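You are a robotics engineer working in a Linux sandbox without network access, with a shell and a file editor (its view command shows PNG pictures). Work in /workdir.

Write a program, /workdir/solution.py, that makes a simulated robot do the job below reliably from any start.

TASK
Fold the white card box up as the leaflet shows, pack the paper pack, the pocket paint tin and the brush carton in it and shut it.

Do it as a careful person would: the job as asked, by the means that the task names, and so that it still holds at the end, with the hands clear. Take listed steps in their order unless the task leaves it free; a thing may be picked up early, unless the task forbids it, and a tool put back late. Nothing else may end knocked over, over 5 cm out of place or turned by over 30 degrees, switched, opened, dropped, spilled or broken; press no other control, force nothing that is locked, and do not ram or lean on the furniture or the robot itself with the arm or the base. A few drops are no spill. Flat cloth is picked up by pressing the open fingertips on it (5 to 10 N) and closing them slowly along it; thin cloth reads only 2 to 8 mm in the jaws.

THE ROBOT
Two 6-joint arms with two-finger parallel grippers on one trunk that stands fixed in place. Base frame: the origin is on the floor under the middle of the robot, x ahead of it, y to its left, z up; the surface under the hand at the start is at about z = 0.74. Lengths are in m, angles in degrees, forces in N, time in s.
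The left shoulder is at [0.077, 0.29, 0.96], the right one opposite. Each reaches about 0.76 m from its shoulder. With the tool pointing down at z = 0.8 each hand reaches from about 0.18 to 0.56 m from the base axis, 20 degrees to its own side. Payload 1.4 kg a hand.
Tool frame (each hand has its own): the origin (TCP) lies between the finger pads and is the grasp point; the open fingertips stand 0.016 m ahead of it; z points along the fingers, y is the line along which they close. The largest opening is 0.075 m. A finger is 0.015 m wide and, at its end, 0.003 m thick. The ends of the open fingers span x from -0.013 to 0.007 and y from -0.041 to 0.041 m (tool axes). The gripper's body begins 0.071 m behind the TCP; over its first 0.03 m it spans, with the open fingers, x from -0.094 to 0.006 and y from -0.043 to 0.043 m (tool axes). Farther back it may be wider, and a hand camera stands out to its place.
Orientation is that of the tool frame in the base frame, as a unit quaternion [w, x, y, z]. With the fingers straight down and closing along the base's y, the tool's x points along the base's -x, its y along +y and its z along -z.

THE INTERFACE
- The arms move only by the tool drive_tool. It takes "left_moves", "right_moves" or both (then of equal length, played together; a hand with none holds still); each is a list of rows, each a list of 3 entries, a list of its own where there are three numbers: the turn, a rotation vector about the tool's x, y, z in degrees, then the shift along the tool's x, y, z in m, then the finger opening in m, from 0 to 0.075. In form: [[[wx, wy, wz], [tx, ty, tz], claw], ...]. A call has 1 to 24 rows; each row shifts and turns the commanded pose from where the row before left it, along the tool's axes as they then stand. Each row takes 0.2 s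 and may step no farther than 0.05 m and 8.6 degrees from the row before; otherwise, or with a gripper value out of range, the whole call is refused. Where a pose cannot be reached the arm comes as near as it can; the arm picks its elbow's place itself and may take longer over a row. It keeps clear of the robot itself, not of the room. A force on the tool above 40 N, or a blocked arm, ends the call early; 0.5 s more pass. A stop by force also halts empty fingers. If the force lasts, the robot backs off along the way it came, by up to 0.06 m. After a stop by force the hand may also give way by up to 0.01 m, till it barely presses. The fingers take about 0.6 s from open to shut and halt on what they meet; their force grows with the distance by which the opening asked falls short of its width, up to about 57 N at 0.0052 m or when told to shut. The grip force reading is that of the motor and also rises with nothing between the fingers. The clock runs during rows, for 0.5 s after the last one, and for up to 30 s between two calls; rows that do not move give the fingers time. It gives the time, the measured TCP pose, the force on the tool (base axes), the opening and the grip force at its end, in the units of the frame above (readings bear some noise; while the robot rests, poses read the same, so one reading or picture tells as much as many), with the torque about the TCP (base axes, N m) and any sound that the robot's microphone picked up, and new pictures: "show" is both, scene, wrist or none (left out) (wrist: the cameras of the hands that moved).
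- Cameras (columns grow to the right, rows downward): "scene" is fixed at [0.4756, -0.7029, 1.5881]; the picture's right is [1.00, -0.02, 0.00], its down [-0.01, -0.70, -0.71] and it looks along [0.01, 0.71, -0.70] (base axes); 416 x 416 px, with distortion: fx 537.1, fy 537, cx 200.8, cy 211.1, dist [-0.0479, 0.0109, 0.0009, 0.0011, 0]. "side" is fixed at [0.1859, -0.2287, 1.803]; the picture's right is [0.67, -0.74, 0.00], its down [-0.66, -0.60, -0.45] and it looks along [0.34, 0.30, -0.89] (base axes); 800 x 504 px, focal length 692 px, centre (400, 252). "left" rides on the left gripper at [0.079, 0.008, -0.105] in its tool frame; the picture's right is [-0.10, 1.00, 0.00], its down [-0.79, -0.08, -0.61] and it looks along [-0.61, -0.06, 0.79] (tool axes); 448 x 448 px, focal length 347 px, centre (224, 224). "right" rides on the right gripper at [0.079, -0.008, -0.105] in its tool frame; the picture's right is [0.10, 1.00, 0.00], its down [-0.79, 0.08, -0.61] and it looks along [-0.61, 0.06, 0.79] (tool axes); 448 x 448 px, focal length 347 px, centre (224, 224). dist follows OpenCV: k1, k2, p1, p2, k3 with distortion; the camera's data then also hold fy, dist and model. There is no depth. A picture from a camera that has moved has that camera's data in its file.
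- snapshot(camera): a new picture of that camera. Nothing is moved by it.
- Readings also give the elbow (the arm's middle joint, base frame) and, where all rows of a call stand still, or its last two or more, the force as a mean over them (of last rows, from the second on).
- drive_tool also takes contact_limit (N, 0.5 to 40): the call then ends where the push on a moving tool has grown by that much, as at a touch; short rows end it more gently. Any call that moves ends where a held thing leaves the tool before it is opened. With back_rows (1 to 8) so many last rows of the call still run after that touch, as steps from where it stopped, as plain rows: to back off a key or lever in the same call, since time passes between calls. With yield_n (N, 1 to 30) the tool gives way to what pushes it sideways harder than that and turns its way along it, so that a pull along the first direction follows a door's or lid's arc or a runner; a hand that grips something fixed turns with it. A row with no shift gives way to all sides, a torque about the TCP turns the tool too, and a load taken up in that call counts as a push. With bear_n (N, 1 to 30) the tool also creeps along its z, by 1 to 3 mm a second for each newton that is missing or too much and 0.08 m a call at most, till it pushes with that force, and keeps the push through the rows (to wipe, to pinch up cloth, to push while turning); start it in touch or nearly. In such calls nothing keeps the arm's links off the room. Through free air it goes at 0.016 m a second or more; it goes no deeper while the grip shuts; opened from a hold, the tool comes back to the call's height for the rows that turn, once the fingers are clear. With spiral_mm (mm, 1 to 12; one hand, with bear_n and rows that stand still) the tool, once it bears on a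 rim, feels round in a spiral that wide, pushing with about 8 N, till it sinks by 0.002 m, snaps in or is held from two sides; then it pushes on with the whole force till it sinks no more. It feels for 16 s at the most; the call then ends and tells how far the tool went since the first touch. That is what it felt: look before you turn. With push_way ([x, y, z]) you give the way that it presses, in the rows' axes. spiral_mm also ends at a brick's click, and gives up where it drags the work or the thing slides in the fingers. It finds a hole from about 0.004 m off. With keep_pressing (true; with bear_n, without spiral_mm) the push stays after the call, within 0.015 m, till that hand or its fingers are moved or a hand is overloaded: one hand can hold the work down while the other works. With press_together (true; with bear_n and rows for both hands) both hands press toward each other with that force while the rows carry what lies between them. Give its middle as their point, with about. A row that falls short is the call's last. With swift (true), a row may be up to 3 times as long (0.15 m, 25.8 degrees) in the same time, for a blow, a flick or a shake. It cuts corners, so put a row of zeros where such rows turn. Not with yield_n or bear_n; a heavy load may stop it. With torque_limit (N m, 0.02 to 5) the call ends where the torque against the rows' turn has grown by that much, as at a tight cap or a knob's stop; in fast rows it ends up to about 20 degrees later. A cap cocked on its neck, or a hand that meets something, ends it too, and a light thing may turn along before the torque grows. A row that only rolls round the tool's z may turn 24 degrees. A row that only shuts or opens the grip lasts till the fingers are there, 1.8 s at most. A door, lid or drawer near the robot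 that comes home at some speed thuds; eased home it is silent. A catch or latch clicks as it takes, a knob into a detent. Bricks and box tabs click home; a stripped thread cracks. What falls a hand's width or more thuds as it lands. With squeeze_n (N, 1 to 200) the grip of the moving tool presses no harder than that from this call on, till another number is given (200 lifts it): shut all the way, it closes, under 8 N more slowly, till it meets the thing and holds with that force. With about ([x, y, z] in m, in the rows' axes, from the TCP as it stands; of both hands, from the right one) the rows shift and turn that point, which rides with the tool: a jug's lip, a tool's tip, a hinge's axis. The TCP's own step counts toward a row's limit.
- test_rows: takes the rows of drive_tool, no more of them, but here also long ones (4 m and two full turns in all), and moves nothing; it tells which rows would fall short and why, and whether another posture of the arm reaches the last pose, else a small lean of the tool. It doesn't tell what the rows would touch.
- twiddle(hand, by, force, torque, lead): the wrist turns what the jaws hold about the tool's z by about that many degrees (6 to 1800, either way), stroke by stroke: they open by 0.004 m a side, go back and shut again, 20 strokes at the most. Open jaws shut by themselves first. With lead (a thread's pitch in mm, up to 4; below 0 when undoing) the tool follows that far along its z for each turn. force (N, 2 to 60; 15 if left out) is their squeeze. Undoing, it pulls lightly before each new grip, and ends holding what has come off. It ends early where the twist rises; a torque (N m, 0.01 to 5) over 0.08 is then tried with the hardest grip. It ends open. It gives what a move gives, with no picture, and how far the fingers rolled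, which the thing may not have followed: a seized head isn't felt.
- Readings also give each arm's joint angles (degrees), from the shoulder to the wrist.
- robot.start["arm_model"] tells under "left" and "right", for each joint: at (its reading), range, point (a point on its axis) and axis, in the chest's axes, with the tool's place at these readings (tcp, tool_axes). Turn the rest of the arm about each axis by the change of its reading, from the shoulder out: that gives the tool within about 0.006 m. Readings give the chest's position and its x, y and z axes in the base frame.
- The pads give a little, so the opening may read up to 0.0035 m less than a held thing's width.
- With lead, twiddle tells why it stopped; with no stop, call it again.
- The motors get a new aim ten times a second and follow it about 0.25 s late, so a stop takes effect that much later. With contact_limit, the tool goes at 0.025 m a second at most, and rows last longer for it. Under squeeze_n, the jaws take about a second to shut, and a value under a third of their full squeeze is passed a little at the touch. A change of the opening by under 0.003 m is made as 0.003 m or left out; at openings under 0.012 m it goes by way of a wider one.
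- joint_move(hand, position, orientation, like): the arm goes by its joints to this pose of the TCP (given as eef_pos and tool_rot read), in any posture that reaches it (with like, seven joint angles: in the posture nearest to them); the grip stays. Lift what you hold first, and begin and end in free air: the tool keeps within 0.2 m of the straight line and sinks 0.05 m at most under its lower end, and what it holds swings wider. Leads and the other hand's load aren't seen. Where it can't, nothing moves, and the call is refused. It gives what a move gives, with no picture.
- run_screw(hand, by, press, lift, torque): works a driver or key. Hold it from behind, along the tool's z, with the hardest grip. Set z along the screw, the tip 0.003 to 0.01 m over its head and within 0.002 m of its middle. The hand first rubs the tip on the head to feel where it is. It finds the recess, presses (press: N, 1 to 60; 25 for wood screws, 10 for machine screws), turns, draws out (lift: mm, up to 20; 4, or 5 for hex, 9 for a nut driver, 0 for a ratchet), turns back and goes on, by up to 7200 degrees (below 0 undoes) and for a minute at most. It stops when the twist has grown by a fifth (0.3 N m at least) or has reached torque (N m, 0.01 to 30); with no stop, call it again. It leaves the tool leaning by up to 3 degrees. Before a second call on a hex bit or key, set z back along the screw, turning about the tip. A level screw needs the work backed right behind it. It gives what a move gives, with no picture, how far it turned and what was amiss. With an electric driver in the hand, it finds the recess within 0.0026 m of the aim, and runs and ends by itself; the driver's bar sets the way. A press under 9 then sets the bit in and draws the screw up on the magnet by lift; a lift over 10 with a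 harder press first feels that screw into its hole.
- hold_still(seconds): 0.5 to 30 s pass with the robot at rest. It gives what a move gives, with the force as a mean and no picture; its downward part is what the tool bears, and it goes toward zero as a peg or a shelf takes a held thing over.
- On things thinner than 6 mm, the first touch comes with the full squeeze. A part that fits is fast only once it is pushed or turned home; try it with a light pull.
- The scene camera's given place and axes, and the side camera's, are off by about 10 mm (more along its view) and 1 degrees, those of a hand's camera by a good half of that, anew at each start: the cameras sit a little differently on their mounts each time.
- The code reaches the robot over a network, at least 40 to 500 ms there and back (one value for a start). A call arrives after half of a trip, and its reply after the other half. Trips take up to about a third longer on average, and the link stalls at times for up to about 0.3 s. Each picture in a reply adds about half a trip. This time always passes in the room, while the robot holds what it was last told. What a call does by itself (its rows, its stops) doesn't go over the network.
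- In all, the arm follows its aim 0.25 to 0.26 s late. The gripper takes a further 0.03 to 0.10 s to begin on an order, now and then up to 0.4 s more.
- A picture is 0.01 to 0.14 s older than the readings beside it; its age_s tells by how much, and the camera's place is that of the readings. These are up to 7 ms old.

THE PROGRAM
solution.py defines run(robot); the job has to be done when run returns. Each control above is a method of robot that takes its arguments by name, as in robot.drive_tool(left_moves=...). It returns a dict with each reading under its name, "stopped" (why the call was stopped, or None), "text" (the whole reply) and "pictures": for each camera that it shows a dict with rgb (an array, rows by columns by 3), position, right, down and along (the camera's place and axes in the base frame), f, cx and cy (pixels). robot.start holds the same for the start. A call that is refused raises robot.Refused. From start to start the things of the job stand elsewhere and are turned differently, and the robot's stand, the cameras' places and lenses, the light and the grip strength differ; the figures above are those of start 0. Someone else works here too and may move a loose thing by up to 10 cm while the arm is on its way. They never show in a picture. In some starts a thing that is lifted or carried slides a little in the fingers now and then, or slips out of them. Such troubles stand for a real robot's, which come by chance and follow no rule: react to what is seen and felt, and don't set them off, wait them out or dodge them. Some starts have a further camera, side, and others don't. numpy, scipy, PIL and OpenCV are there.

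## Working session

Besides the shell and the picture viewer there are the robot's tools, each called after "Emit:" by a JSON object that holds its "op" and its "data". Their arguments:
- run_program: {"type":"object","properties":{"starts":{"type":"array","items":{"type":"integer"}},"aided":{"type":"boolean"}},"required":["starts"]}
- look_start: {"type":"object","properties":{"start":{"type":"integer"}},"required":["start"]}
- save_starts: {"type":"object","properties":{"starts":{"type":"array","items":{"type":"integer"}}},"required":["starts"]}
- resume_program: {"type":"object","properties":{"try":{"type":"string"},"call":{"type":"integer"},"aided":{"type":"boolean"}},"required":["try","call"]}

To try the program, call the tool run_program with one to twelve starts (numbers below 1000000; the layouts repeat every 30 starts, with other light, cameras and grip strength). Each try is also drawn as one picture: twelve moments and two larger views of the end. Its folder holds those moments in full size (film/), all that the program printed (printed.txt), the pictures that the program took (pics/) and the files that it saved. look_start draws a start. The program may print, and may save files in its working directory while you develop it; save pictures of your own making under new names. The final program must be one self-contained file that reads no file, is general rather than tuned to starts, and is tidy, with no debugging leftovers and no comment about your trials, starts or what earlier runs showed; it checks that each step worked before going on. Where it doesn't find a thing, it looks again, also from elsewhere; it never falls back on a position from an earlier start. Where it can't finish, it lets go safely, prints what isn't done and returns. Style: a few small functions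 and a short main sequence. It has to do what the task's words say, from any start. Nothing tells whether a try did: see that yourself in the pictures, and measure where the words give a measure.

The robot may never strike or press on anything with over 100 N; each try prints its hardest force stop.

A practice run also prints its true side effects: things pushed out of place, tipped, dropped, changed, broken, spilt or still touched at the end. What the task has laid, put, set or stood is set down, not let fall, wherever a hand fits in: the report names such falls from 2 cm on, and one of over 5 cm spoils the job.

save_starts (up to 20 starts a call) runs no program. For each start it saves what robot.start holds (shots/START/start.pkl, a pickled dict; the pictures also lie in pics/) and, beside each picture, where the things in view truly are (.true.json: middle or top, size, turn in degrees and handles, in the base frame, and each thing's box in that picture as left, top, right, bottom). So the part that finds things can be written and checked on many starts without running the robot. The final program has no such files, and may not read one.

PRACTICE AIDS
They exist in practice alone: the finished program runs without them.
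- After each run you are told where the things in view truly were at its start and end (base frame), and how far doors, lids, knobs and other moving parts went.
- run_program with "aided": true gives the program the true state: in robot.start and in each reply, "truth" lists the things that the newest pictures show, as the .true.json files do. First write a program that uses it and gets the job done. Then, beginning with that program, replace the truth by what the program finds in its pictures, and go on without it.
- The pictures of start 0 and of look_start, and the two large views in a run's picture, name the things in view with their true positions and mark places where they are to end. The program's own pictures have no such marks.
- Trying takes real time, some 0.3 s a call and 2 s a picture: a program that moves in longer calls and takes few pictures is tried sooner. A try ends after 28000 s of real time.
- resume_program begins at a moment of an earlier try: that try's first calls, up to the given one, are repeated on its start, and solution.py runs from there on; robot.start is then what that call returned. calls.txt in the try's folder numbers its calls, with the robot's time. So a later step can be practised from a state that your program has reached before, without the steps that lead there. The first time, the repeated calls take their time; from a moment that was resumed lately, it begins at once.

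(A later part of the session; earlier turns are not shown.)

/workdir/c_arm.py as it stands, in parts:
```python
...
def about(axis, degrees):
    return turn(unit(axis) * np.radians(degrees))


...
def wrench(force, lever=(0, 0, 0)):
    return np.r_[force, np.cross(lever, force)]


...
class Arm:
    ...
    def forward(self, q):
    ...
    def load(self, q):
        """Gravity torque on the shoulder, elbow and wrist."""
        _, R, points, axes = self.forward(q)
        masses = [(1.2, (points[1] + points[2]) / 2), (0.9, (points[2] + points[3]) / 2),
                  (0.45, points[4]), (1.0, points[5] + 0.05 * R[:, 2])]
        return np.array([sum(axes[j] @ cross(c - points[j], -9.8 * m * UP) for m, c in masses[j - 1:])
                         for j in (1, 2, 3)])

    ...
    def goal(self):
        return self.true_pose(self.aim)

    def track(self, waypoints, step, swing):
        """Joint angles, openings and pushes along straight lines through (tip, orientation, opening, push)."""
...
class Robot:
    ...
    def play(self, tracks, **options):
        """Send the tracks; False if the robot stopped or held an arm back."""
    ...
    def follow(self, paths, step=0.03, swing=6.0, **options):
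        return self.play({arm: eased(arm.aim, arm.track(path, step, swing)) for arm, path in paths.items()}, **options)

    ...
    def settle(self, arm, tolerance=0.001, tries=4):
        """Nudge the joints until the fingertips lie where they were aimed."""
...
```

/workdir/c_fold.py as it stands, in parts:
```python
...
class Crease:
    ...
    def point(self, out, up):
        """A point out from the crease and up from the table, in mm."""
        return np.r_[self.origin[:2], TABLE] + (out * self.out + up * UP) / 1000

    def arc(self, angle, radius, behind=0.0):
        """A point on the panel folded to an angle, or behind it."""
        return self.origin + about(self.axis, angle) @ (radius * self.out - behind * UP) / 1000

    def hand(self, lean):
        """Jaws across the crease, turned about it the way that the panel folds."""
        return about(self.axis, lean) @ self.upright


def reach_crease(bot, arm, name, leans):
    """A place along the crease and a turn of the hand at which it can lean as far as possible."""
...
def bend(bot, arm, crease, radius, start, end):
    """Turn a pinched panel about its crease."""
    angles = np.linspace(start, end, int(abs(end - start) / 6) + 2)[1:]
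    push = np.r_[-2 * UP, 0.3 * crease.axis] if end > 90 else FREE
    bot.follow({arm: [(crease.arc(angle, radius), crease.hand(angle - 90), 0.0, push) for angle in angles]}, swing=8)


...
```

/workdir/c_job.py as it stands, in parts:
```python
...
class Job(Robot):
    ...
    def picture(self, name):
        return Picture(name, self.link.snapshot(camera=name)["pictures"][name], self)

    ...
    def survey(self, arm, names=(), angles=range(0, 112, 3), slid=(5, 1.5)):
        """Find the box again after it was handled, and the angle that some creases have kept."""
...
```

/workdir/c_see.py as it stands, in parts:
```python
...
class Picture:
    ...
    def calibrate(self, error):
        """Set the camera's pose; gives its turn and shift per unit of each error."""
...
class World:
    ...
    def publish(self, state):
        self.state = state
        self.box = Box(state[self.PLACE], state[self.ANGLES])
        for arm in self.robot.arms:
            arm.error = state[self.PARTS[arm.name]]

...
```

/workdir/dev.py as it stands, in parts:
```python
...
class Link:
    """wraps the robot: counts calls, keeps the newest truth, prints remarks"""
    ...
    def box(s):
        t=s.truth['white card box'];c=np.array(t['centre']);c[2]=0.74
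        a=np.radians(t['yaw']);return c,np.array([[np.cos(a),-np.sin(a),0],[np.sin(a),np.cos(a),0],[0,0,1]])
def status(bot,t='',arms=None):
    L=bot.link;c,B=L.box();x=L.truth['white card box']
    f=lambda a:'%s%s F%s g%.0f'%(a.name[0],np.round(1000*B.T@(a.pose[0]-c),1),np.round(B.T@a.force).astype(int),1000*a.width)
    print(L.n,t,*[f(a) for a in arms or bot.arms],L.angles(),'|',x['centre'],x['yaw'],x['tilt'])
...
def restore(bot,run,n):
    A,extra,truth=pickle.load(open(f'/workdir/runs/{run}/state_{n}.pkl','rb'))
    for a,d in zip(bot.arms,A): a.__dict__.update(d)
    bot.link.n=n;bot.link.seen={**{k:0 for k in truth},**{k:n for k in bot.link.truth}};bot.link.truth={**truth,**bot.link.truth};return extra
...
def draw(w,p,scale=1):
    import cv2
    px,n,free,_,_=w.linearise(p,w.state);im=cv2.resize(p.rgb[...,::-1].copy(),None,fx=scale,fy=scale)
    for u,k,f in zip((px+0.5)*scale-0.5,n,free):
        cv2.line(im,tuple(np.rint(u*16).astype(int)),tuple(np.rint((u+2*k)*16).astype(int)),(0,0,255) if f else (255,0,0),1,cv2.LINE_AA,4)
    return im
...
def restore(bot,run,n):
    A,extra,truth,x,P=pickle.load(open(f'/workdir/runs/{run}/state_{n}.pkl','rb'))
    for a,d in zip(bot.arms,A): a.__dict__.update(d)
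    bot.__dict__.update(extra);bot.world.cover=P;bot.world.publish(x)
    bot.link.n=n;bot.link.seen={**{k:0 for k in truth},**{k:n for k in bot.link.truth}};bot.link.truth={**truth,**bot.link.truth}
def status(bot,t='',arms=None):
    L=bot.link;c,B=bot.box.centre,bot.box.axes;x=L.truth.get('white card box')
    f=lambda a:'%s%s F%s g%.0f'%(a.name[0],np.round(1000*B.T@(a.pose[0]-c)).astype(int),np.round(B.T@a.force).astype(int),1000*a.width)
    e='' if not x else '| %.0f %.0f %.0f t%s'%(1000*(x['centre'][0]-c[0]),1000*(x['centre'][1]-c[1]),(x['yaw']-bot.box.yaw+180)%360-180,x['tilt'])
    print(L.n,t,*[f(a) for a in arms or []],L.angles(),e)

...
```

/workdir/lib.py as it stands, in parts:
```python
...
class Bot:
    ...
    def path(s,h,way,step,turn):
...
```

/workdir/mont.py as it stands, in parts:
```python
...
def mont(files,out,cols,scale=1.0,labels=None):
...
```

```bash
cd /workdir; cat c_job.py c_fold.py dev.py solution.py
```

```text
from c_see import *

# ---------------------------------------------------------------- moving about and looking

PARK = {"left": (0.20, 0.47, 0.97), "right": (0.20, -0.47, 0.97)}


def azimuth(vector):
    return np.degrees(np.arctan2(vector[1], vector[0]))


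def first_reachable(arm, choices):
    """The first list of (tip, orientation, ...) poses that the arm reaches all of."""
    for poses in choices:
        if all(arm.posture(*pose[:2]) is not None for pose in poses):
            return poses
    raise Failed(f"the {arm.name} hand does not reach there")


class Job(Robot):
    def __init__(self, link):
        super().__init__(link)
        self.world = World(self)
        self.fixed = [name for name in ("side", "scene") if name in link.start["pictures"]]

    @property
    def box(self):
        return self.world.box

    def picture(self, name):
        return Picture(name, self.link.snapshot(camera=name)["pictures"][name], self)

    def rise(self, arm, height):
        tip, R = arm.goal
        if tip[2] < TABLE + height - 0.003:
            self.move(arm, np.r_[tip[:2], TABLE + height], R)

    def travel(self, arm, tip, R, opening=None, height=0.1):
        """Go to a pose by way of free air."""
        self.rise(arm, height)
        above = np.r_[tip[:2], max(tip[2], TABLE + height)]
        q = arm.posture(above, R)
        if q is None or not self.swing(arm, q, opening):
            raise Failed(f"the {arm.name} hand cannot get there")
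        if tip[2] < above[2] - 0.001:
            self.move(arm, tip, R)

    def park(self, arm, height=0.1):
        tip = np.array(PARK[arm.name])
        self.travel(arm, tip, tool(azimuth(tip - arm.points[0])), OPEN, height)

    def look(self, arm):
        """Bring the estimate up to date from a hand's camera."""
        picture = self.picture(arm.name)
        self.world.observe(picture)
        self.shown = picture
        return picture

    def calibrate(self, arm, target):
        """Learn the arm's errors from several views of the blank."""
        ahead = azimuth(target - arm.points[0])
        reach = np.linalg.norm((target - arm.points[0])[:2])
        pictures = []
        for radius, height, roll, lean, aside in ((-0.06, 0.17, 0, 5, 0), (0.0, 0.13, 70, 15, 30), (0.02, 0.1, -70, 15, -30),
                                                  (-0.1, 0.1, 0, 20, 0)):
            tip = arm.points[0] * [1, 1, 0] + yaw(ahead) @ [min(reach, 0.45) + radius, 0, TABLE + height]
            self.travel(arm, tip, tool(ahead + roll, lean, ahead + aside), OPEN)
            pictures.append(self.look(arm))
        self.world.observe_fingertips(pictures)

    def survey(self, arm, names=(), angles=range(0, 112, 3), slid=(5, 1.5)):
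        """Find the box again after it was handled, and the angle that some creases have kept."""
        world = self.world
        world.loosen(*slid)
        pictures = [self.picture(name) for name in (arm.name, *self.fixed[:1])]
        shares = [world.observe(picture, names) for picture in pictures]
        if names:
            world.scan(pictures, names, angles)
            shares += [world.observe(picture) for picture in pictures]
        check(self, pictures, names, shares)

    def pin(self, arm, point, R, opening=OPEN, press=22):
        """Hold the card down with both fingertips."""
        self.travel(arm, point + 0.015 * UP, R, opening)
        self.settle(arm, 0.002)
        self.follow({arm: [(point - 0.003 * UP,), (point, R, None, wrench(-press * UP))]}, step=0.008)

    def unpin(self, arm):
        self.follow({arm: [(None, None, None, FREE), (arm.goal[0] + 0.03 * UP,)]})
from dev import check
from c_job import *
from dev import status, lean as leaned

# ---------------------------------------------------------------- folding

# Panels that are raised from the table: width, and where along the crease the hand may work (mm).
FLAT = {"left side": (49.7, (30, 50, 0, -30)), "right side": (49.7, (30, 50, 0, -30)),
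        "left wing": (40.7, (15,)), "right wing": (40.7, (15,)), "flap": (41.4, (0, -35)), "inner": (50.1, (0,))}


class Crease:
    """A panel whose crease lies on the table, seen in a cut across the crease."""

    def __init__(self, box, name, along=0.0, blade=1, tilt=0.0):
        k = NAMES.index(name)
        self.name, self.hold = name, (along, blade, tilt)
        self.creases = ("top", "inner") if name == "inner" else (name,)
        self.axis = box.hinges[k]
        self.out = cross(UP, self.axis)
        way = box.axes[:, 1] if abs(self.axis @ box.axes[:, 1]) > 0.5 else box.axes[:, 0]
        self.origin = np.mean([box.pivots[NAMES.index(n)] for n in self.creases], axis=0) + along / 1000 * way
        self.width, self.angle = FLAT.get(name, (50.1,))[0], sum(box[n] for n in self.creases)
        self.upright = tool(azimuth(blade * self.axis), tilt, azimuth(blade * self.axis))

    def point(self, out, up):
        """A point out from the crease and up from the table, in mm."""
        return np.r_[self.origin[:2], TABLE] + (out * self.out + up * UP) / 1000

    def arc(self, angle, radius, behind=0.0):
        """A point on the panel folded to an angle, or behind it."""
        return self.origin + about(self.axis, angle) @ (radius * self.out - behind * UP) / 1000

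    def hand(self, lean):
        """Jaws across the crease, turned about it the way that the panel folds."""
        return about(self.axis, lean) @ self.upright


def reach_crease(bot, arm, name, leans):
    """A place along the crease and a turn of the hand at which it can lean as far as possible."""
    for most in leans:
        for tilt in (0, 12, -12, 24, -24, 36):
            for along in FLAT[name][1]:
                for blade in (1, -1):
                    crease = Crease(bot.box, name, along, blade, tilt)
                    poses = [(crease.point(28, 0), -3), (crease.point(22, 75), 0), (crease.arc(90 + most, 25), most)]
                    if all(arm.posture(tip, crease.hand(lean)) is not None for tip, lean in poses):
                        return crease, most
    raise Failed(f"the {name} is out of reach")


def prise(bot, arm, crease, most=38, press=24):
    """Lift a panel by its edge, with the inner fingertip holding the card down."""
    start = crease.angle if crease.angle > 5 else 0
    depth = max(crease.arc(start, crease.width, 1.4)[2] - TABLE - 0.0028, 0)

    def pose(angle, inset, spare=0.0):
        inner = crease.point(-inset, 2.8)
        span = crease.arc(angle, crease.width, 1.4) + spare / 1000 * crease.out - inner
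        lean = np.degrees(np.arctan2(span[2], span @ crease.out) - np.arcsin(depth / np.linalg.norm(span)))
        half = about(crease.axis, lean) @ crease.out * np.sqrt(span @ span - depth ** 2) / 2
        raising = about(crease.axis, angle) @ UP * 4 * min((angle - start) / 15, 1)
        return (inner + half, crease.hand(lean), 2 * np.linalg.norm(half) - 0.001,
                wrench(-press * UP, -half * (1 if angle else 0.65)) + wrench(raising, span - half))

    inset = 69 - crease.width * np.cos(np.radians(start))
    tip, R, _, push = pose(start, inset, 6)
    bot.follow({arm: [(np.r_[tip[:2], arm.goal[0][2]], R, OPEN), (tip + 0.012 * UP,)]})
    bot.settle(arm)
    bot.follow({arm: [(tip - 0.003 * UP,), (tip, R, OPEN, push)]}, step=0.006)
    bot.follow({arm: [pose(start, inset - 3)]}, squeeze_n=20)
    steps = [pose(start + most * share, inset - 3 - 10 * share) for share in np.linspace(0.2, 1, 5)]
    bot.play({arm: arm.track(steps, 0.05, 12)})
    status(bot, 'up %.0f gf%.0f' % (leaned(bot, arm, crease), bot.reply[arm.name + '_grip_force']), [arm])
    tip, R = steps[-1][:2]
    bot.follow({arm: [(tip, R, None, FREE), (tip + 0.01 * UP, R, OPEN), (crease.point(15, 70), crease.hand(0))]},
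               squeeze_n=200)


def pinch(bot, arm, crease):
    """Close the jaws on a raised panel while they lift it; gives how far from the crease they hold it, or None."""
    R = crease.hand(0)
    depth = min(crease.arc(crease.angle, crease.width, 1.4)[2] - TABLE - 0.004, 0.03)

    def pose(angle, gap=None):
        slant = np.radians(angle)
        gap = depth / np.tan(slant) + 0.0028 / np.sin(slant) if gap is None else gap
        return crease.arc(angle, crease.width, 1.4) - depth * UP - crease.out * gap / 2, R, max(gap - 0.003, 0)

    tip = pose(crease.angle, OPEN - 0.018)[0]
    bot.follow({arm: [(np.r_[tip[:2], arm.goal[0][2]], R, OPEN), (tip,)]}, step=0.02)
    bot.settle(arm)
    angles = np.degrees(np.arctan2(1, np.linspace(1 / np.tan(np.radians(crease.angle)), 0, 9)))
    bot.follow({arm: [pose(angle) for angle in angles]}, step=0.012)
    bot.follow({arm: [(None, None, 0.0)] * 2})
    status(bot, 'pinched %.0f gf%.0f' % (1000 * depth, bot.reply[arm.name + '_grip_force']), [arm])
    return crease.width - 1000 * depth if arm.width > 0.001 else None


def bend(bot, arm, crease, radius, start, end):
    """Turn a pinched panel about its crease."""
    angles = np.linspace(start, end, int(abs(end - start) / 6) + 2)[1:]
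    push = np.r_[-2 * UP, 0.3 * crease.axis] if end > 90 else FREE
    bot.follow({arm: [(crease.arc(angle, radius), crease.hand(angle - 90), 0.0, push) for angle in angles]}, swing=8)


def let_go(bot, arm):
    tip = arm.goal[0]
    bot.follow({arm: [(tip, None, 0.03, FREE)] * 2 + [(tip, None, OPEN), (np.r_[tip[:2], TABLE + 0.085],)]})


def take_panel(bot, arm, name, leans=(33, 25)):
    """Raise a panel until the jaws hold it upright; gives its crease, the radius held and the most lean."""
    for _ in range(8):
        crease, most = reach_crease(bot, arm, name, leans)
        bot.travel(arm, crease.point(15, 70), crease.hand(0), OPEN, 0.075)
        bot.survey(arm, crease.creases, np.arange(0, 112, 3) / len(crease.creases))
        crease = Crease(bot.box, name, *crease.hold)
        if crease.angle < 23:
            prise(bot, arm, crease, 55 if name == "inner" else 38)
        elif radius := pinch(bot, arm, crease):
            for part in crease.creases:
                bot.world.expect(part, 90 / len(crease.creases))
            return crease, radius, most
        else:
            let_go(bot, arm)
    raise Failed(f"the {name} does not come up")


def overfold(bot, arm, name, least, hold=6):
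    """Fold a panel so far past upright that it stays at the least angle when it springs back."""
    for _ in range(3):
        crease, radius, most = take_panel(bot, arm, name, (55, 50, 45, 40, 36, 33, 25))
        bend(bot, arm, crease, radius, 90, 90 + most)
        bot.link.hold_still(seconds=hold)
        status(bot, 'bent %d %s' % (most, crease.hold), [arm])
        bend(bot, arm, crease, radius, 90 + most, 90)
        let_go(bot, arm)
        bot.survey(arm, crease.creases, np.arange(0, 112, 3) / len(crease.creases))
        if Crease(bot.box, name).angle > least:
            return
    raise Failed(f"the {name} does not stay up")


def carry(bot, arm, place):
    """Slide the box that the hand holds to another place."""
    world, (tip, R), centre = bot.world, arm.goal, bot.box.centre
    start = world.state[world.PLACE].copy()
    change = np.r_[place[:2] - start[:2], wrap(place[2] - start[2])]
    shares = np.linspace(0, 1, 3 + int(abs(change[2]) / 10))[1:]
    bot.follow({arm: [(centre + np.r_[change[:2], 0] * share / 1000 + yaw(change[2] * share) @ (tip - centre),
                       yaw(change[2] * share) @ R) for share in shares]}, step=0.012, swing=4)
    world.reset(world.PLACE, start + change, [6, 6, 2])


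def fold_ear(bot, arm, name, most=135):
    """Pinch an ear and turn it into the box."""
    across, along = 1 if "right" in name else -1, 1 if "back" in name else -1

    def pose(angle, flip, height=22):
        way = yaw(across * along * angle) @ bot.box.axes[:, 1] * along
        return bot.box.at(86.5 * across, 73.2 * along, height) + 0.035 * way, tool(azimuth(way) + flip)

    start = bot.box[name]
    flip = next((flip for flip in (0, 180) if all(arm.posture(*pose(angle, flip, height)) is not None
                 for angle in np.linspace(0, most, 7) for height in (22, 75))), None)
    if flip is None:
        raise Failed(f"the {name} is out of reach")
    bot.travel(arm, *pose(start, flip, 75), 0.06, 0.075)
    bot.survey(arm)
    bot.move(arm, *pose(start, flip), step=0.02)
    bot.settle(arm, 0.002)
    bot.move(arm, opening=0.0)
    status(bot, 'ear', [arm])
    bot.follow({arm: [pose(angle, flip) for angle in np.linspace(start, most, 19)[1:]]}, swing=8)
    bot.link.hold_still(seconds=5)
    status(bot, 'turned', [arm])
    bot.follow({arm: [pose(angle, flip) for angle in np.linspace(most, 80, 8)[1:]]}, swing=8)
    bot.follow({arm: [(None, None, 0.04)] * 3 + [pose(80, flip, 75)]})
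    bot.survey(arm, (name,))
import pickle, numpy as np
np.set_printoptions(precision=4,suppress=True,linewidth=200)
SHORT={'left side':'L','right side':'R','left back ear':'LB','right back ear':'RB','left front ear':'LF','right front ear':'RF','back wall':'back','front wall':'front','wall top':'top','inner wall':'inner','lid':'lid','lid flap':'flap','left lid wing':'LW','right lid wing':'RW'}
class Link:
    """wraps the robot: counts calls, keeps the newest truth, prints remarks"""
    def __init__(s,robot,n=0):
        s.r=robot;s.start=robot.start;s.Refused=robot.Refused;s.n=n;s.truth={};s.seen={};s.note(robot.start)
    def note(s,r):
        for t in r.get('truth') or []:
            k=t['name'].replace('white card box ','');k=SHORT.get(k,k);s.truth[k]=t;s.seen[k]=s.n
    def __getattr__(s,name):
        def call(**kw):
            s.n+=1;r=getattr(s.r,name)(**kw);s.note(r)
            if r['stopped']: print('  STOP',s.n,r['stopped'][:200])
            if name!='test_rows':
              for l in r['text'].split('\n'):
                if any(w in l for w in('short','sound','heard','click','thud')): print('  !',s.n,l[:220])
            return r
        return call
    def angles(s): return ' '.join('%s=%.0f%s'%(k,t['now'],'' if s.seen[k]==s.n else '?') for k,t in s.truth.items() if 'now' in t and abs(t['now'])>0.5)
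    def box(s):
        t=s.truth['white card box'];c=np.array(t['centre']);c[2]=0.74
        a=np.radians(t['yaw']);return c,np.array([[np.cos(a),-np.sin(a),0],[np.sin(a),np.cos(a),0],[0,0,1]])
def status(bot,t='',arms=None):
    L=bot.link;c,B=L.box();x=L.truth['white card box']
    f=lambda a:'%s%s F%s g%.0f'%(a.name[0],np.round(1000*B.T@(a.pose[0]-c),1),np.round(B.T@a.force).astype(int),1000*a.width)
    print(L.n,t,*[f(a) for a in arms or bot.arms],L.angles(),'|',x['centre'],x['yaw'],x['tilt'])
def snap(bot,*cams):
    for c in cams: r=bot.link.snapshot(camera=c)
    return r['pictures'].get(c)
def save(bot,extra=None):
    pickle.dump(([a.__dict__ for a in bot.arms],extra,bot.link.truth),open(f'state_{bot.link.n}.pkl','wb'));print('saved at',bot.link.n)
def restore(bot,run,n):
    A,extra,truth=pickle.load(open(f'/workdir/runs/{run}/state_{n}.pkl','rb'))
    for a,d in zip(bot.arms,A): a.__dict__.update(d)
    bot.link.n=n;bot.link.seen={**{k:0 for k in truth},**{k:n for k in bot.link.truth}};bot.link.truth={**truth,**bot.link.truth};return extra
CAL18={'left':[-1.4,1.4,-1.,3.9,-1.,-0.6,-0.02,-0.4,1.04,0.7,-0.1,-0.4,5.5,-2,-1.7],'right':[0.2,2.,-1.1,1.3,2.2,0.7,-0.09,-0.02,0.2,-0.2,0.1,0.7,-8.6,-1.3,3.5]}
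def draw(w,p,scale=1):
    import cv2
    px,n,free,_,_=w.linearise(p,w.state);im=cv2.resize(p.rgb[...,::-1].copy(),None,fx=scale,fy=scale)
    for u,k,f in zip((px+0.5)*scale-0.5,n,free):
        cv2.line(im,tuple(np.rint(u*16).astype(int)),tuple(np.rint((u+2*k)*16).astype(int)),(0,0,255) if f else (255,0,0),1,cv2.LINE_AA,4)
    return im
import os,time
START=int(os.getcwd().split('start')[-1]) if 'start' in os.getcwd() else -1
def save(bot,extra=None):
    w=bot.world
    pickle.dump(([a.__dict__ for a in bot.arms],{k:v for k,v in bot.__dict__.items() if k not in('link','left','right','arms','reply','world','shown')},bot.link.truth,w.state,w.cover),open(f'state_{bot.link.n}.pkl','wb'));print('saved at',bot.link.n)
def restore(bot,run,n):
    A,extra,truth,x,P=pickle.load(open(f'/workdir/runs/{run}/state_{n}.pkl','rb'))
    for a,d in zip(bot.arms,A): a.__dict__.update(d)
    bot.__dict__.update(extra);bot.world.cover=P;bot.world.publish(x)
    bot.link.n=n;bot.link.seen={**{k:0 for k in truth},**{k:n for k in bot.link.truth}};bot.link.truth={**truth,**bot.link.truth}
def status(bot,t='',arms=None):
    L=bot.link;c,B=bot.box.centre,bot.box.axes;x=L.truth.get('white card box')
    f=lambda a:'%s%s F%s g%.0f'%(a.name[0],np.round(1000*B.T@(a.pose[0]-c)).astype(int),np.round(B.T@a.force).astype(int),1000*a.width)
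    e='' if not x else '| %.0f %.0f %.0f t%s'%(1000*(x['centre'][0]-c[0]),1000*(x['centre'][1]-c[1]),(x['yaw']-bot.box.yaw+180)%360-180,x['tilt'])
    print(L.n,t,*[f(a) for a in arms or []],L.angles(),e)

def felt(a):
    """force that the tip exerts, from the joint errors"""
    G=a.give(a.q)[:,:3];e=getattr(a,'sent',a.q)-a.q;W=1/a.LAG
    return np.linalg.lstsq(G*W[:,None],e*W,rcond=None)[0]
def status(bot,t='',arms=None):
    L=bot.link;c,B=bot.box.centre,bot.box.axes;x=L.truth.get('white card box')
    i=lambda v:','.join('%.0f'%k for k in v)
    f=lambda a:'%s(%s)F(%s)g%.0f'%(a.name[0],i(1000*B.T@(a.pose[0]-c)),i(B.T@felt(a)),1000*a.width)
    e='' if not x else '| %.0f %.0f %.0f t%s'%(1000*(x['centre'][0]-c[0]),1000*(x['centre'][1]-c[1]),(x['yaw']-bot.box.yaw+180)%360-180,x['tilt'])
    print(L.n,t,*[f(a) for a in arms or []],L.angles(),e)
def sync(bot,spread=3):
    """feed the true crease angles"""
    M={'L':'left side','R':'right side','LB':'left back ear','RB':'right back ear','LF':'left front ear','RF':'right front ear','LW':'left wing','RW':'right wing'}
    for k,t in bot.link.truth.items():
        n=M.get(k,k)
        if 'now' in t and n in NAMES: bot.world.expect(n,t['now'],spread if abs(t['now'])>3 else 0.5)
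from c_box import NAMES

LOG=[]
def logtau(bot,a):
    from c_arm import cross,TIP
    r=bot.reply;tip,R,pts,ax=a.forward(a.q);tcp=tip-R@TIP
    tau=cross(ax,tcp-pts)@np.array(r[a.name+'_ft_force'])+ax@np.array(r[a.name+'_wrist_torque'])
    LOG.append((tau,a.sent-a.q,a.q));pickle.dump(LOG,open('tau.pkl','wb'))
def lean(bot,a,c):
    z=a.pose[1][:,2];return np.degrees(np.arctan2(z@c.out,-z[2]))

KEY={'left side':'L','right side':'R','left back ear':'LB','right back ear':'RB','left front ear':'LF','right front ear':'RF','left wing':'LW','right wing':'RW'}
def true_angle(bot,n): return bot.link.truth.get(KEY.get(n,n),{}).get('now',np.nan)
def check(bot,pictures,names,shares):
    import cv2
    w=bot.world
    if not bot.link.truth: 
        print(bot.link.n,'see',*['%s %.0f'%(KEY.get(n,n),bot.box[n]) for n in names],np.round(shares,1));
    else:
        print(bot.link.n,'see',*['%s %.0f/%.0f'%(KEY.get(n,n),bot.box[n],true_angle(bot,n)) for n in names],np.round(shares,1))
    for p in pictures: cv2.imwrite('see_%03d_%s.jpg'%(bot.link.n,p.name),draw(w,p))
    pickle.dump((pictures,w.state,w.cover,names,[true_angle(bot,n) for n in NAMES]),open('see_%03d.pkl'%bot.link.n,'wb'))
    if FIX:
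        for n in names:
            if abs(bot.box[n]-true_angle(bot,n))>6: w.expect(n,true_angle(bot,n),2)
FIX=True
import sys; sys.path.insert(0,'/workdir')
from c_fold import *
from dev import *
def run(robot):
    bot=Job(Link(robot));L,R=bot.arms;w=bot.world
    restore(bot,'016_start18',18)
    take_panel(bot,L,'left side');carry(bot,L,np.array([380,200,0.]));let_go(bot,L)
    overfold(bot,L,'left side',65,3)
    overfold(bot,L,'right side',65,30)
    save(bot)
    bot.pin(R,bot.box.at(0,-158,2.8),bot.box.axes@tool(90,30,90))
    for n in('left front ear','right front ear','right back ear','left back ear'): fold_ear(bot,L,n)
    bot.unpin(R);bot.park(R)
    save(bot)
    overfold(bot,L,'inner',60)
    save(bot)
```

View /workdir/start0/pics/000_side.png

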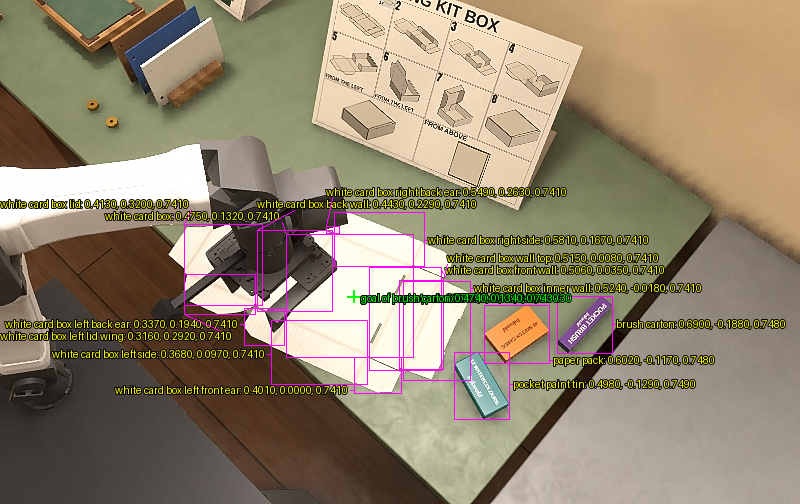

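```bash
cd /workdir; ls runs | tail -20; ls runs/029_start18 | head -50; cat runs/029_start18/printed.txt; cat shots/0/pics/*side*.true.json | head -c 5000
```

```text
013_start18
014_start18
015_start18
016_start1
016_start18
016_start25
016_start6
017_start18
018_start18
019_start18
020_start18
021_start18
022_start18
023_start18
024_start18
025_start18
026_start18
027_start18
028_start18
029_start18
calls.txt
film
film.png
pics
printed.txt
see_022.pkl
see_022_left.jpg
see_022_side.jpg
see_036.pkl
see_036_left.jpg
see_036_side.jpg
see_049.pkl
see_049_left.jpg
see_049_side.jpg
see_063.pkl
see_063_left.jpg
see_063_side.jpg
see_076.pkl
see_076_left.jpg
see_076_side.jpg
see_081.pkl
see_081_left.jpg
see_081_side.jpg
see_095.pkl
see_095_left.jpg
see_095_side.jpg
see_109.pkl
see_109_left.jpg
see_109_side.jpg
see_122.pkl
see_122_left.jpg
see_122_side.jpg
see_136.pkl
see_136_left.jpg
see_136_side.jpg
see_150.pkl
see_150_left.jpg
see_150_side.jpg
see_162.pkl
see_162_left.jpg
see_162_side.jpg
see_176.pkl
see_176_left.jpg
see_176_side.jpg
solution.py
22 see L 0/0 [1. 1. 1. 1.]
30 up 30 gf6 l(-98,32,15)F(-1,-1,-20)g60 L=43 | 8 -1 -0 t0
36 see L 16/16 [1. 1. 1. 1.]
43 up 31 gf7 l(-93,31,14)F(0,-1,-20)g56 L=58 | 11 -1 -1 t0
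49 see L 28/26 [1. 1. 1. 1.]
56 pinched 20 gf14 l(-81,31,32)F(-0,1,-2)g3 L=87 R=1 | 17 -2 -1 t0
63 see L 47/48 [0.  1.  0.8 1. ]
70 pinched 30 gf55 l(-88,33,16)F(-1,-1,-1)g2 L=87 R=1 | 14 2 -0 t2
    unreachable left [-6. 71. 74. 86. 72. 86.] 0.0143
72 bent 55 (30, 1, -24) l(-56,35,6)F(-4,-1,-2)g3 L=136 LB=-2 LF=-3 R=1 | 40 1 -1 t0
76 see L 77/78 [0.9 1.  0.9 1. ]
81 see R 1/1 [1. 1. 1. 1.]
89 up 26 gf7 l(86,26,12)F(2,1,-16)g65 L=78 LB=-1 LF=-1? R=45 RB=1 RW=1 | 14 -2 -0 t0
  STOP 90 stopped in row 2 (left hand): the force on the tool passed its limit at 40 N (the readings are from after the stop); the commanded pose is now the measured one
95 see R 18/18 [1. 1. 1. 1.]
103 up 28 gf0 l(80,27,9)F(-1,0,-15)g51 L=78 LB=-1 LF=-1? R=10 RB=1 RW=1 | 23 -5 2 t0
109 see R 12/10 [1. 1. 1. 1.]
116 up 28 gf0 l(77,27,8)F(0,1,-15)g51 L=78 LB=-1 LF=-1? R=9 RB=1 RW=1 | 24 -5 0 t0
122 see R 8/9 [1. 1. 1. 1.]
130 up 28 gf0 l(78,28,10)F(0,1,-15)g51 L=78 LB=-1 LF=-1? R=8 RB=1 RW=1 | 21 -5 1 t0
136 see R 6/8 [1. 1. 1. 1.]
144 up 30 gf6 l(83,31,13)F(-1,0,-15)g63 L=77 LB=-1 LF=-1? R=57 RB=1 RW=1 | 15 -2 -0 t0
150 see R 24/25 [1. 1. 1. 1.]
157 pinched 17 gf37 l(78,34,24)F(0,-1,5)g0 L=77 LB=-1 LF=-1? R=12 RB=1 RW=1 | 10 -1 -1 t0
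162 see R 12/12 [1. 1. 1. 1.]
170 up 28 gf0 l(80,29,10)F(-0,1,-14)g51 L=77 LB=-1 LF=-1? R=11 RB=1 RW=1 | 23 -3 -2 t0
176 see R 12/11 [1. 1. 1. 1.]
184 up 28 gf0 l(78,28,9)F(-0,1,-14)g51 L=77 LB=-1 LF=-1? R=10 RB=1 RW=1 | 19 -5 1 t0
Traceback (most recent call last):
  File "solution.py", line 9, in run
    overfold(bot,L,'right side',65,30)
    ~~~~~~~~^^^^^^^^^^^^^^^^^^^^^^^^^^
  File "/workdir/c_fold.py", line 132, in overfold
    crease, radius, most = take_panel(bot, arm, name, (55, 50, 45, 40, 36, 33, 25))
                           ~~~~~~~~~~^^^^^^^^^^^^^^^^^^^^^^^^^^^^^^^^^^^^^^^^^^^^^^
  File "/workdir/c_fold.py", line 126, in take_panel
    raise Failed(f"the {name} does not come up")
c_arm.Failed: the right side does not come up
{"time_s": 0.0, "things": [{"name": "white card box", "centre": [0.475, 0.132, 0.741], "size": [0.173, 0.153, 0.003], "yaw": 18.0, "tilt": 0, "foot_top_z": [0.74, 0.743], "box": [286, 234, 413, 357]}, {"name": "paper pack", "centre": [0.602, -0.117, 0.748], "size": [0.088, 0.055, 0.016], "yaw": 168.0, "tilt": 0, "foot_top_z": [0.74, 0.756], "box": [484, 305, 549, 363]}, {"name": "white card box inside", "top": [0.474, 0.134, 0.743], "size": [0.146, 0.116], "yaw": 18.0}, {"name": "pocket paint tin", "centre": [0.498, -0.129, 0.749], "size": [0.095, 0.045, 0.018], "yaw": -110.0, "tilt": 0, "foot_top_z": [0.74, 0.758], "box": [454, 352, 509, 419]}, {"name": "brush carton", "centre": [0.69, -0.188, 0.748], "size": [0.11, 0.024, 0.017], "yaw": 177.0, "tilt": 0, "foot_top_z": [0.74, 0.757], "box": [557, 296, 612, 353]}, {"name": "white card box left side", "centre": [0.368, 0.097, 0.741], "moves": "turns", "axis": [-0.31, 0.95, 0.0], "pivot": [0.392, 0.105, 0.741], "now": 0.0, "shut_open": [90.0, 0.0], "box": [271, 320, 367, 384]}, {"name": "white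 card box left back ear", "centre": [0.337, 0.194, 0.741], "handles": [[0.34, 0.217, 0.741]], "moves": "turns", "axis": [0.95, 0.31, 0.0], "pivot": [0.345, 0.167, 0.741], "now": 0.0, "shut_open": [90.0, 0.0], "box": [244, 308, 284, 345]}, {"name": "white card box left front ear", "centre": [0.401, 0.0, 0.741], "handles": [[0.417, -0.018, 0.741]], "moves": "turns", "axis": [-0.95, -0.31, 0.0], "pivot": [0.391, 0.028, 0.741], "now": -0.0, "shut_open": [90.0, 0.0], "box": [354, 357, 401, 393]}, {"name": "white card box back wall", "centre": [0.443, 0.229, 0.741], "moves": "turns", "axis": [0.95, 0.31, 0.0], "pivot": [0.451, 0.205, 0.741], "now": -0.0, "shut_open": [90.0, 0.0], "box": [257, 230, 332, 311]}, {"name": "white card box left lid wing", "centre": [0.316, 0.292, 0.741], "handles": [[0.298, 0.298, 0.741]], "moves": "turns", "axis": [-0.31, 0.95, 0.0], "pivot": [0.335, 0.295, 0.741], "now": 0.0, "shut_open": [90.0, 0.0], "box": [184, 274, 255, 314]}, {"name": "white card box front wall", "centre": [0.506, 0.035, 0.741], "moves": "turns", "axis": [-0.95, -0.31, 0.0], "pivot": [0.498, 0.059, 0.741], "now": -0.0, "shut_open": [90.0, 0.0], "box": [369, 267, 441, 370]}, {"name": "white card box lid", "centre": [0.413, 0.32, 0.741], "moves": "turns", "axis": [0.95, 0.31, 0.0], "pivot": [0.435, 0.252, 0.741], "now": -0.0, "shut_open": [90.0, 0.0], "box": [184, 224, 262, 305]}, {"name": "white card box wall top", "centre": [0.515, 0.008, 0.741], "moves": "turns", "axis": [-0.95, -0.31, 0.0], "pivot": [0.514, 0.012, 0.741], "now": -0.0, "shut_open": [90.0, 0.0], "box": [399, 280, 443, 369]}, {"name": "white card box inner wall", "centre": [0.524, -0.018, 0.741], "handles": [[0.529, -0.034, 0.741]], "moves": "turns", "axis": [-0.95, -0.31, 0.0], "pivot": [0.516, 0.005, 0.741],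 "now": -0.0, "shut_open": [90.0, 0.0], "box": [403, 281, 470, 380]}, {"name": "white card box right side", "centre": [0.581, 0.167, 0.741], "moves": "turns", "axis": [0.31, -0.95, 0.0], "pivot": [0.557, 0.159, 0.741], "now": -0.0, "shut_open": [90.0, 0.0], "box": [334, 212, 424, 266]}, {"name": "white card box right back ear", "centre": [0.549, 0.263, 0.741], "handles": [[0.538, 0.282, 0.741]], "moves": "turns", "axis": [0.95, 0.31, 0.0], "pivot": [0.558, 0.237, 0.741], "now": 0.0, "shut_open": [90.0, 0.0], "box": [326, 226, 339, 233]}]}
```

```bash
cd /workdir; cat mont.py; python3 - <<'E'
import cv2,numpy as np
r='runs/029_start18/'
ims=[cv2.imread(r+f'see_{n:03d}_left.jpg') for n in (81,95,109,150)]
cv2.imwrite('v/a.png',np.vstack([np.hstack(ims[:2]),np.hstack(ims[2:])]))
im=cv2.imread('shots/0/pics/'+[f for f in __import__('os').listdir('shots/0/pics') if 'side' in f and f.endswith('png')][0])
cv2.imwrite('v/b.png',cv2.resize(im[0:220,300:600],None,fx=3.5,fy=3.5,interpolation=cv2.INTER_CUBIC))
E
ls v
```

```text
import sys,cv2,numpy as np
def mont(files,out,cols,scale=1.0,labels=None):
    ims=[cv2.imread(f) if isinstance(f,str) else f for f in files]
    ims=[i if i is not None else np.zeros((10,10,3),np.uint8) for i in ims]
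    ims=[cv2.resize(i,None,fx=scale,fy=scale,interpolation=cv2.INTER_CUBIC if scale>1 else cv2.INTER_AREA) for i in ims]
    h=max(i.shape[0] for i in ims);w=max(i.shape[1] for i in ims)
    rows=(len(ims)+cols-1)//cols
    M=np.zeros((rows*h,cols*w,3),np.uint8)
    for k,i in enumerate(ims):
        r,c=divmod(k,cols);M[r*h:r*h+i.shape[0],c*w:c*w+i.shape[1]]=i
        if labels: cv2.putText(M,str(labels[k]),(c*w+4,r*h+16),0,0.55,(0,255,255),2)
    cv2.imwrite(out,M)
if __name__=='__main__':
    out,cols,scale=sys.argv[1],int(sys.argv[2]),float(sys.argv[3])
    fs=sys.argv[4:]
    mont(fs,out,cols,scale,[f.split('/')[-1][:-4] for f in fs])
F.pkl
a.png
b.png
c.png
tmpl.png
```

View /workdir/v/a.png

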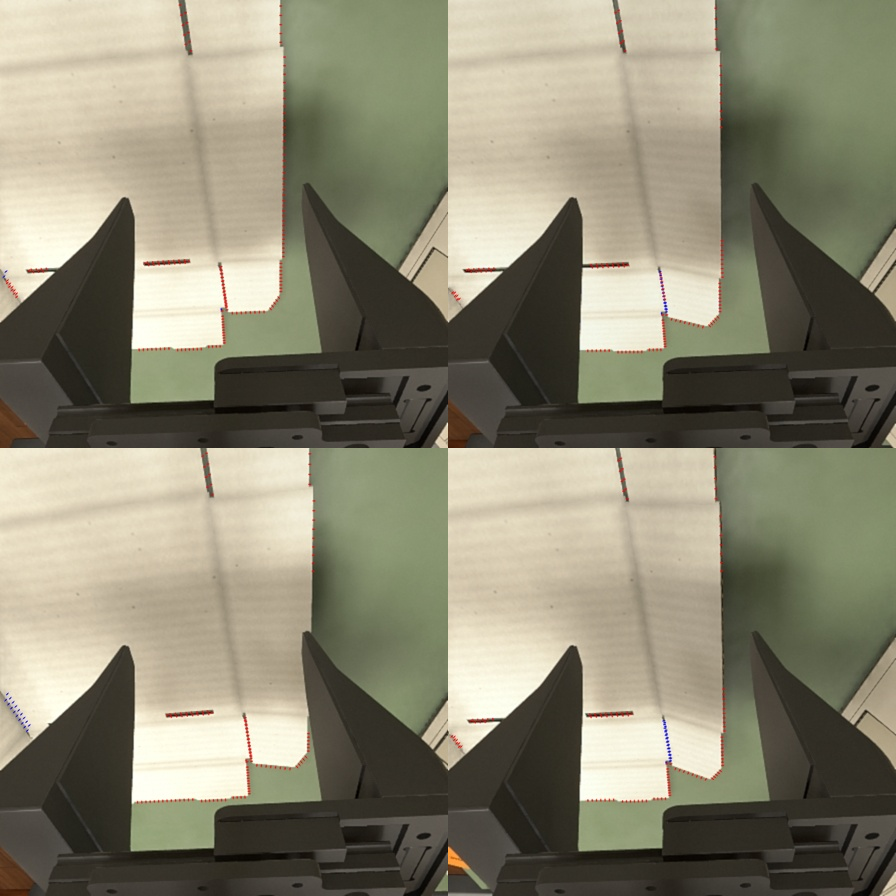

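View /workdir/v/b.png

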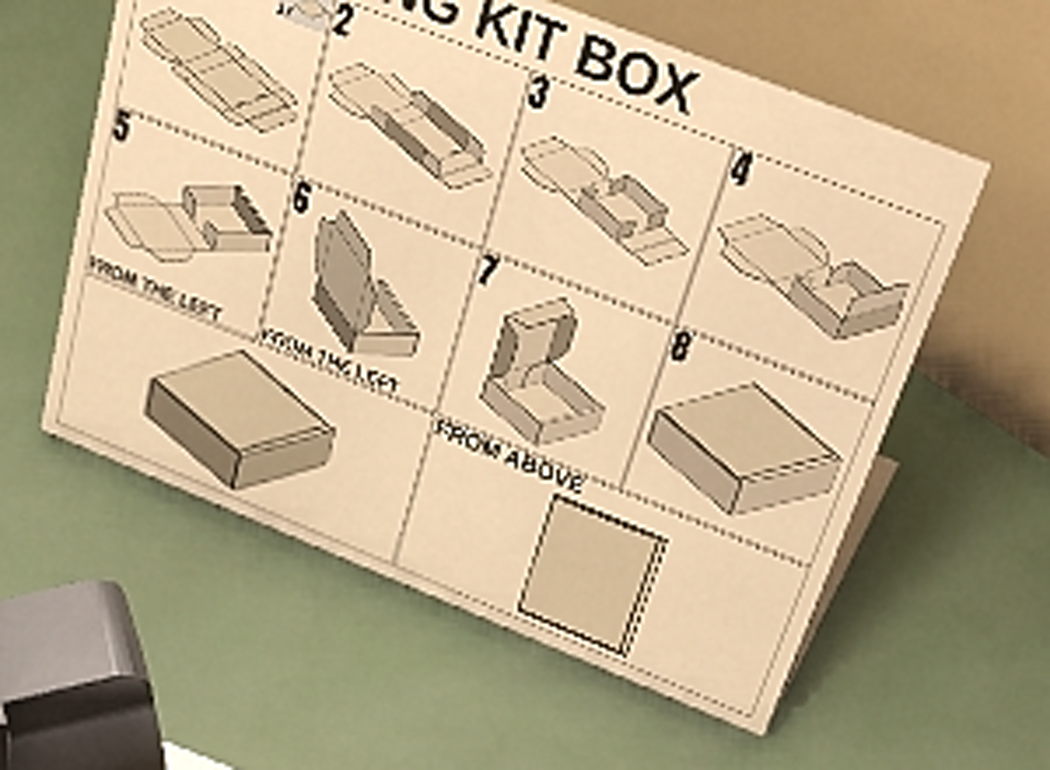

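```bash
cd /workdir; python3 - <<'E'
import pickle,numpy as np,glob
from c_see import *
np.set_printoptions(precision=1,suppress=True,linewidth=200)
for f in sorted(glob.glob('runs/029_start18/see_*.pkl')):
    P,x,C,names,tr=pickle.load(open(f,'rb'))
    p=P[0];a=p.arm
    tip,R=a.forward(p.q+a.bend(p.load,x[:21]))[:2]
    print(f[-7:-4],x[54:57],np.sqrt(np.diag(C)[54:57]),'q',p.q,'tip',tip*1000,'drift',np.round(x[6:12]*10))
E
sed -n 80,112p runs/029_start18/calls.txt | cut -c1-200
```

```text
022 [414.6  82.5   0.2] [2.1 2.6 0.3] q [ 43.4  24.8 110.8  41.8  91.1 -46.8] tip [314.6 115.8 808.5] drift [-1.  0.  0. -0.  3.  1.]
036 [417.3  82.4   0.6] [2.  2.5 0.3] q [ 43.9  24.8 110.8  41.7  90.5 -46.7] tip [310.7 112.8 807.5] drift [-1.  0.  0. -0.  2.  0.]
049 [418.7  82.3   0.7] [1.9 2.5 0.3] q [ 43.7  25.2 110.1  42.   90.5 -46.5] tip [313.2 111.6 807.8] drift [-0.  0.  0. -0.  1. -0.]
063 [401.3 200.8   0.1] [1.7 1.9 0.3] q [-10.8   9.4 142.6  31.   67.2  77.3] tip [275.8 227.6 810.3] drift [ 0. -0. -1. -2. -1. -1.]
076 [397.6 198.4   0. ] [1.6 1.8 0.3] q [ -9.5  12.8 132.6  36.7  67.2  78.6] tip [312.9 229.9 826.7] drift [ 0. -0. -1. -1. -1. -0.]
081 [397.6 198.6   0. ] [1.3 1.8 0.3] q [ 15.9  47.2  72.8  57.3  90.9 -75.4] tip [496.4 228.6 811.8] drift [-0. -0.  0.  1. -2.  1.]
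095 [385.8 199.2  -0.7] [1.2 1.7 0.3] q [ 15.7  48.4  72.5  57.8  89.7 -75.9] tip [491.9 226.6 803.4] drift [ 1. -0.  0.  1. -2. -0.]
109 [395.6 195.7   1.5] [1.2 1.8 0.3] q [ 16.2  45.6  77.7  55.2  89.7 -76.1] tip [480.6 226.5 803.1] drift [ 1. -0.  0.  1. -1. -0.]
122 [407.  192.6   2.8] [1.2 1.8 0.3] q [ 15.7  48.3  73.4  56.9  89.7 -74.3] tip [489.3 227.1 801. ] drift [ 1. -0.  0.  1. -1. -1.]
136 [413.8 190.5   4.1] [1.2 1.8 0.3] q [ 15.3  50.9  68.5  59.1  89.5 -73.2] tip [499.5 227.2 801.4] drift [ 1.  0.  0.  1. -1. -0.]
150 [404.6 189.8   4. ] [1.2 1.8 0.3] q [ 15.2  52.5  65.2  60.7  89.5 -72.2] tip [505.3 226.  803. ] drift [ 1.  0.  0.  1. -0. -0.]
162 [400.5 190.8   3.9] [1.2 1.8 0.3] q [ 15.5  50.4  69.3  58.7  91.1 -72. ] tip [498.1 230.4 803.5] drift [ 1. -0.  0.  1. -2. -0.]
176 [409.9 190.6   2.4] [1.1 1.8 0.3] q [ 15.4  49.7  71.4  57.6  89.4 -72.3] tip [492.2 227.6 799. ] drift [ 1. -0.  0.  0. -1. -0.]
80 131.7 s snapshot
81 131.9 s snapshot
82 133.9 s drive_tool
83 134.7 s drive_tool
84 135.5 s drive_tool
85 136.3 s drive_tool
86 137.2 s drive_tool
87 139.1 s drive_tool
88 139.9 s drive_tool
89 141.5 s drive_tool
90 142.3 s drive_tool
91 143.8 s drive_tool
92 145.9 s drive_tool
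93 146.9 s drive_tool
94 147.0 s snapshot
95 147.3 s snapshot
96 149.2 s drive_tool
97 150.1 s drive_tool
98 151.2 s drive_tool
99 152.1 s drive_tool
100 153.0 s drive_tool
101 154.6 s drive_tool
102 155.5 s drive_tool
103 157.1 s drive_tool
104 160.3 s drive_tool
105 161.3 s drive_tool
106 162.2 s drive_tool
107 163.2 s drive_tool
108 163.3 s snapshot
109 163.6 s snapshot
110 165.6 s drive_tool
111 166.4 s drive_tool
112 167.4 s drive_tool
```

```bash
cd /workdir; cat >> dev.py <<'E'

def restore_see(bot,run,n,base=('016_start18',18)):
    """state from a survey's pickle"""
    restore(bot,*base)
    P,x,C,names,tr=pickle.load(open(f'/workdir/runs/{run}/see_{n:03d}.pkl','rb'))
    getattr(bot,P[0].name).__dict__.update(P[0].arm.__dict__)
    bot.world.cover=C;bot.world.publish(x);bot.link.n=n
SHOTS=[]
def shot(bot,arm,label,crop=(110,330,70,380)):
    import cv2
    from mont import mont
    name=arm if isinstance(arm,str) else arm.name
    p=bot.picture(name);p.calibrate(bot.world.state[bot.world.PARTS[name]])
    im=draw(bot.world,p)
    if p.arm and crop: im=im[crop[0]:crop[1],crop[2]:crop[3]]
    SHOTS.append((im,'%d %s %s'%(bot.link.n,label,'')))
    mont([s[0] for s in SHOTS],'shots.png',4 if im.shape[1]<450 else 2,1.0,[s[1] for s in SHOTS])
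E
cat > solution.py <<'E'
import sys; sys.path.insert(0,'/workdir')
from c_fold import *
from dev import *
def prise(bot, arm, crease, most=38, press=22):
    start = crease.angle if crease.angle > 5 else 0
    depth = max(crease.arc(start, crease.width, 1.4)[2] - TABLE - 0.0028, 0)
    def pose(angle, inset, spare=0.0):
        inner = crease.point(-inset, 2.8)
        span = crease.arc(angle, crease.width, 1.4) + spare / 1000 * crease.out - inner
        lean = np.degrees(np.arctan2(span[2], span @ crease.out) - np.arcsin(depth / np.linalg.norm(span)))
        half = about(crease.axis, lean) @ crease.out * np.sqrt(span @ span - depth ** 2) / 2
        raising = about(crease.axis, angle) @ UP * 4 * min((angle - start) / 15, 1)
        return (inner + half, crease.hand(lean), 2 * np.linalg.norm(half) - 0.001,
                wrench(-press * UP, -half * (1 if angle else 0.65)) + wrench(raising, span - half))
    def st(t):
        status(bot,t+' %.0f gf%.0f'%(leaned(bot,arm,crease),bot.reply[arm.name+'_grip_force']),[arm]);shot(bot,arm,t)
    inset = 69 - crease.width * np.cos(np.radians(start))
    tip, R, _, push = pose(start, inset, 6)
    print('aim',1000*bot.box.axes.T@(tip-bot.box.centre))
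    bot.follow({arm: [(np.r_[tip[:2], arm.goal[0][2]], R, OPEN), (tip + 0.022 * UP,)]})
    bot.settle(arm);st('above')
    bot.follow({arm: [(tip - 0.003 * UP,)]}, step=0.006);st('down')
    bot.follow({arm: [(tip, R, OPEN, push)]}, step=0.006);st('press')
    bot.follow({arm: [pose(start, inset - 3)]}, squeeze_n=20);st('close')
    steps = [pose(start + most * share, inset - 3 - 10 * share) for share in np.linspace(0.2, 1, 5)]
    bot.play({arm: arm.track(steps[:2], 0.05, 12)});st('half')
    bot.play({arm: arm.track(steps[2:], 0.05, 12)});st('up')
    tip, R = steps[-1][:2]
    bot.follow({arm: [(tip, R, None, FREE), (tip + 0.01 * UP, R, OPEN), (crease.point(15, 70), crease.hand(0))]},
               squeeze_n=200)
def run(robot):
    bot=Job(Link(robot));L,R=bot.arms;w=bot.world
    restore_see(bot,'029_start18',95)
    for k in range(2):
        crease,_=reach_crease(bot,L,'right side',(33,25))
        prise(bot,L,crease)
        bot.survey(L,crease.creases)
E
```

```text
(no output)
```

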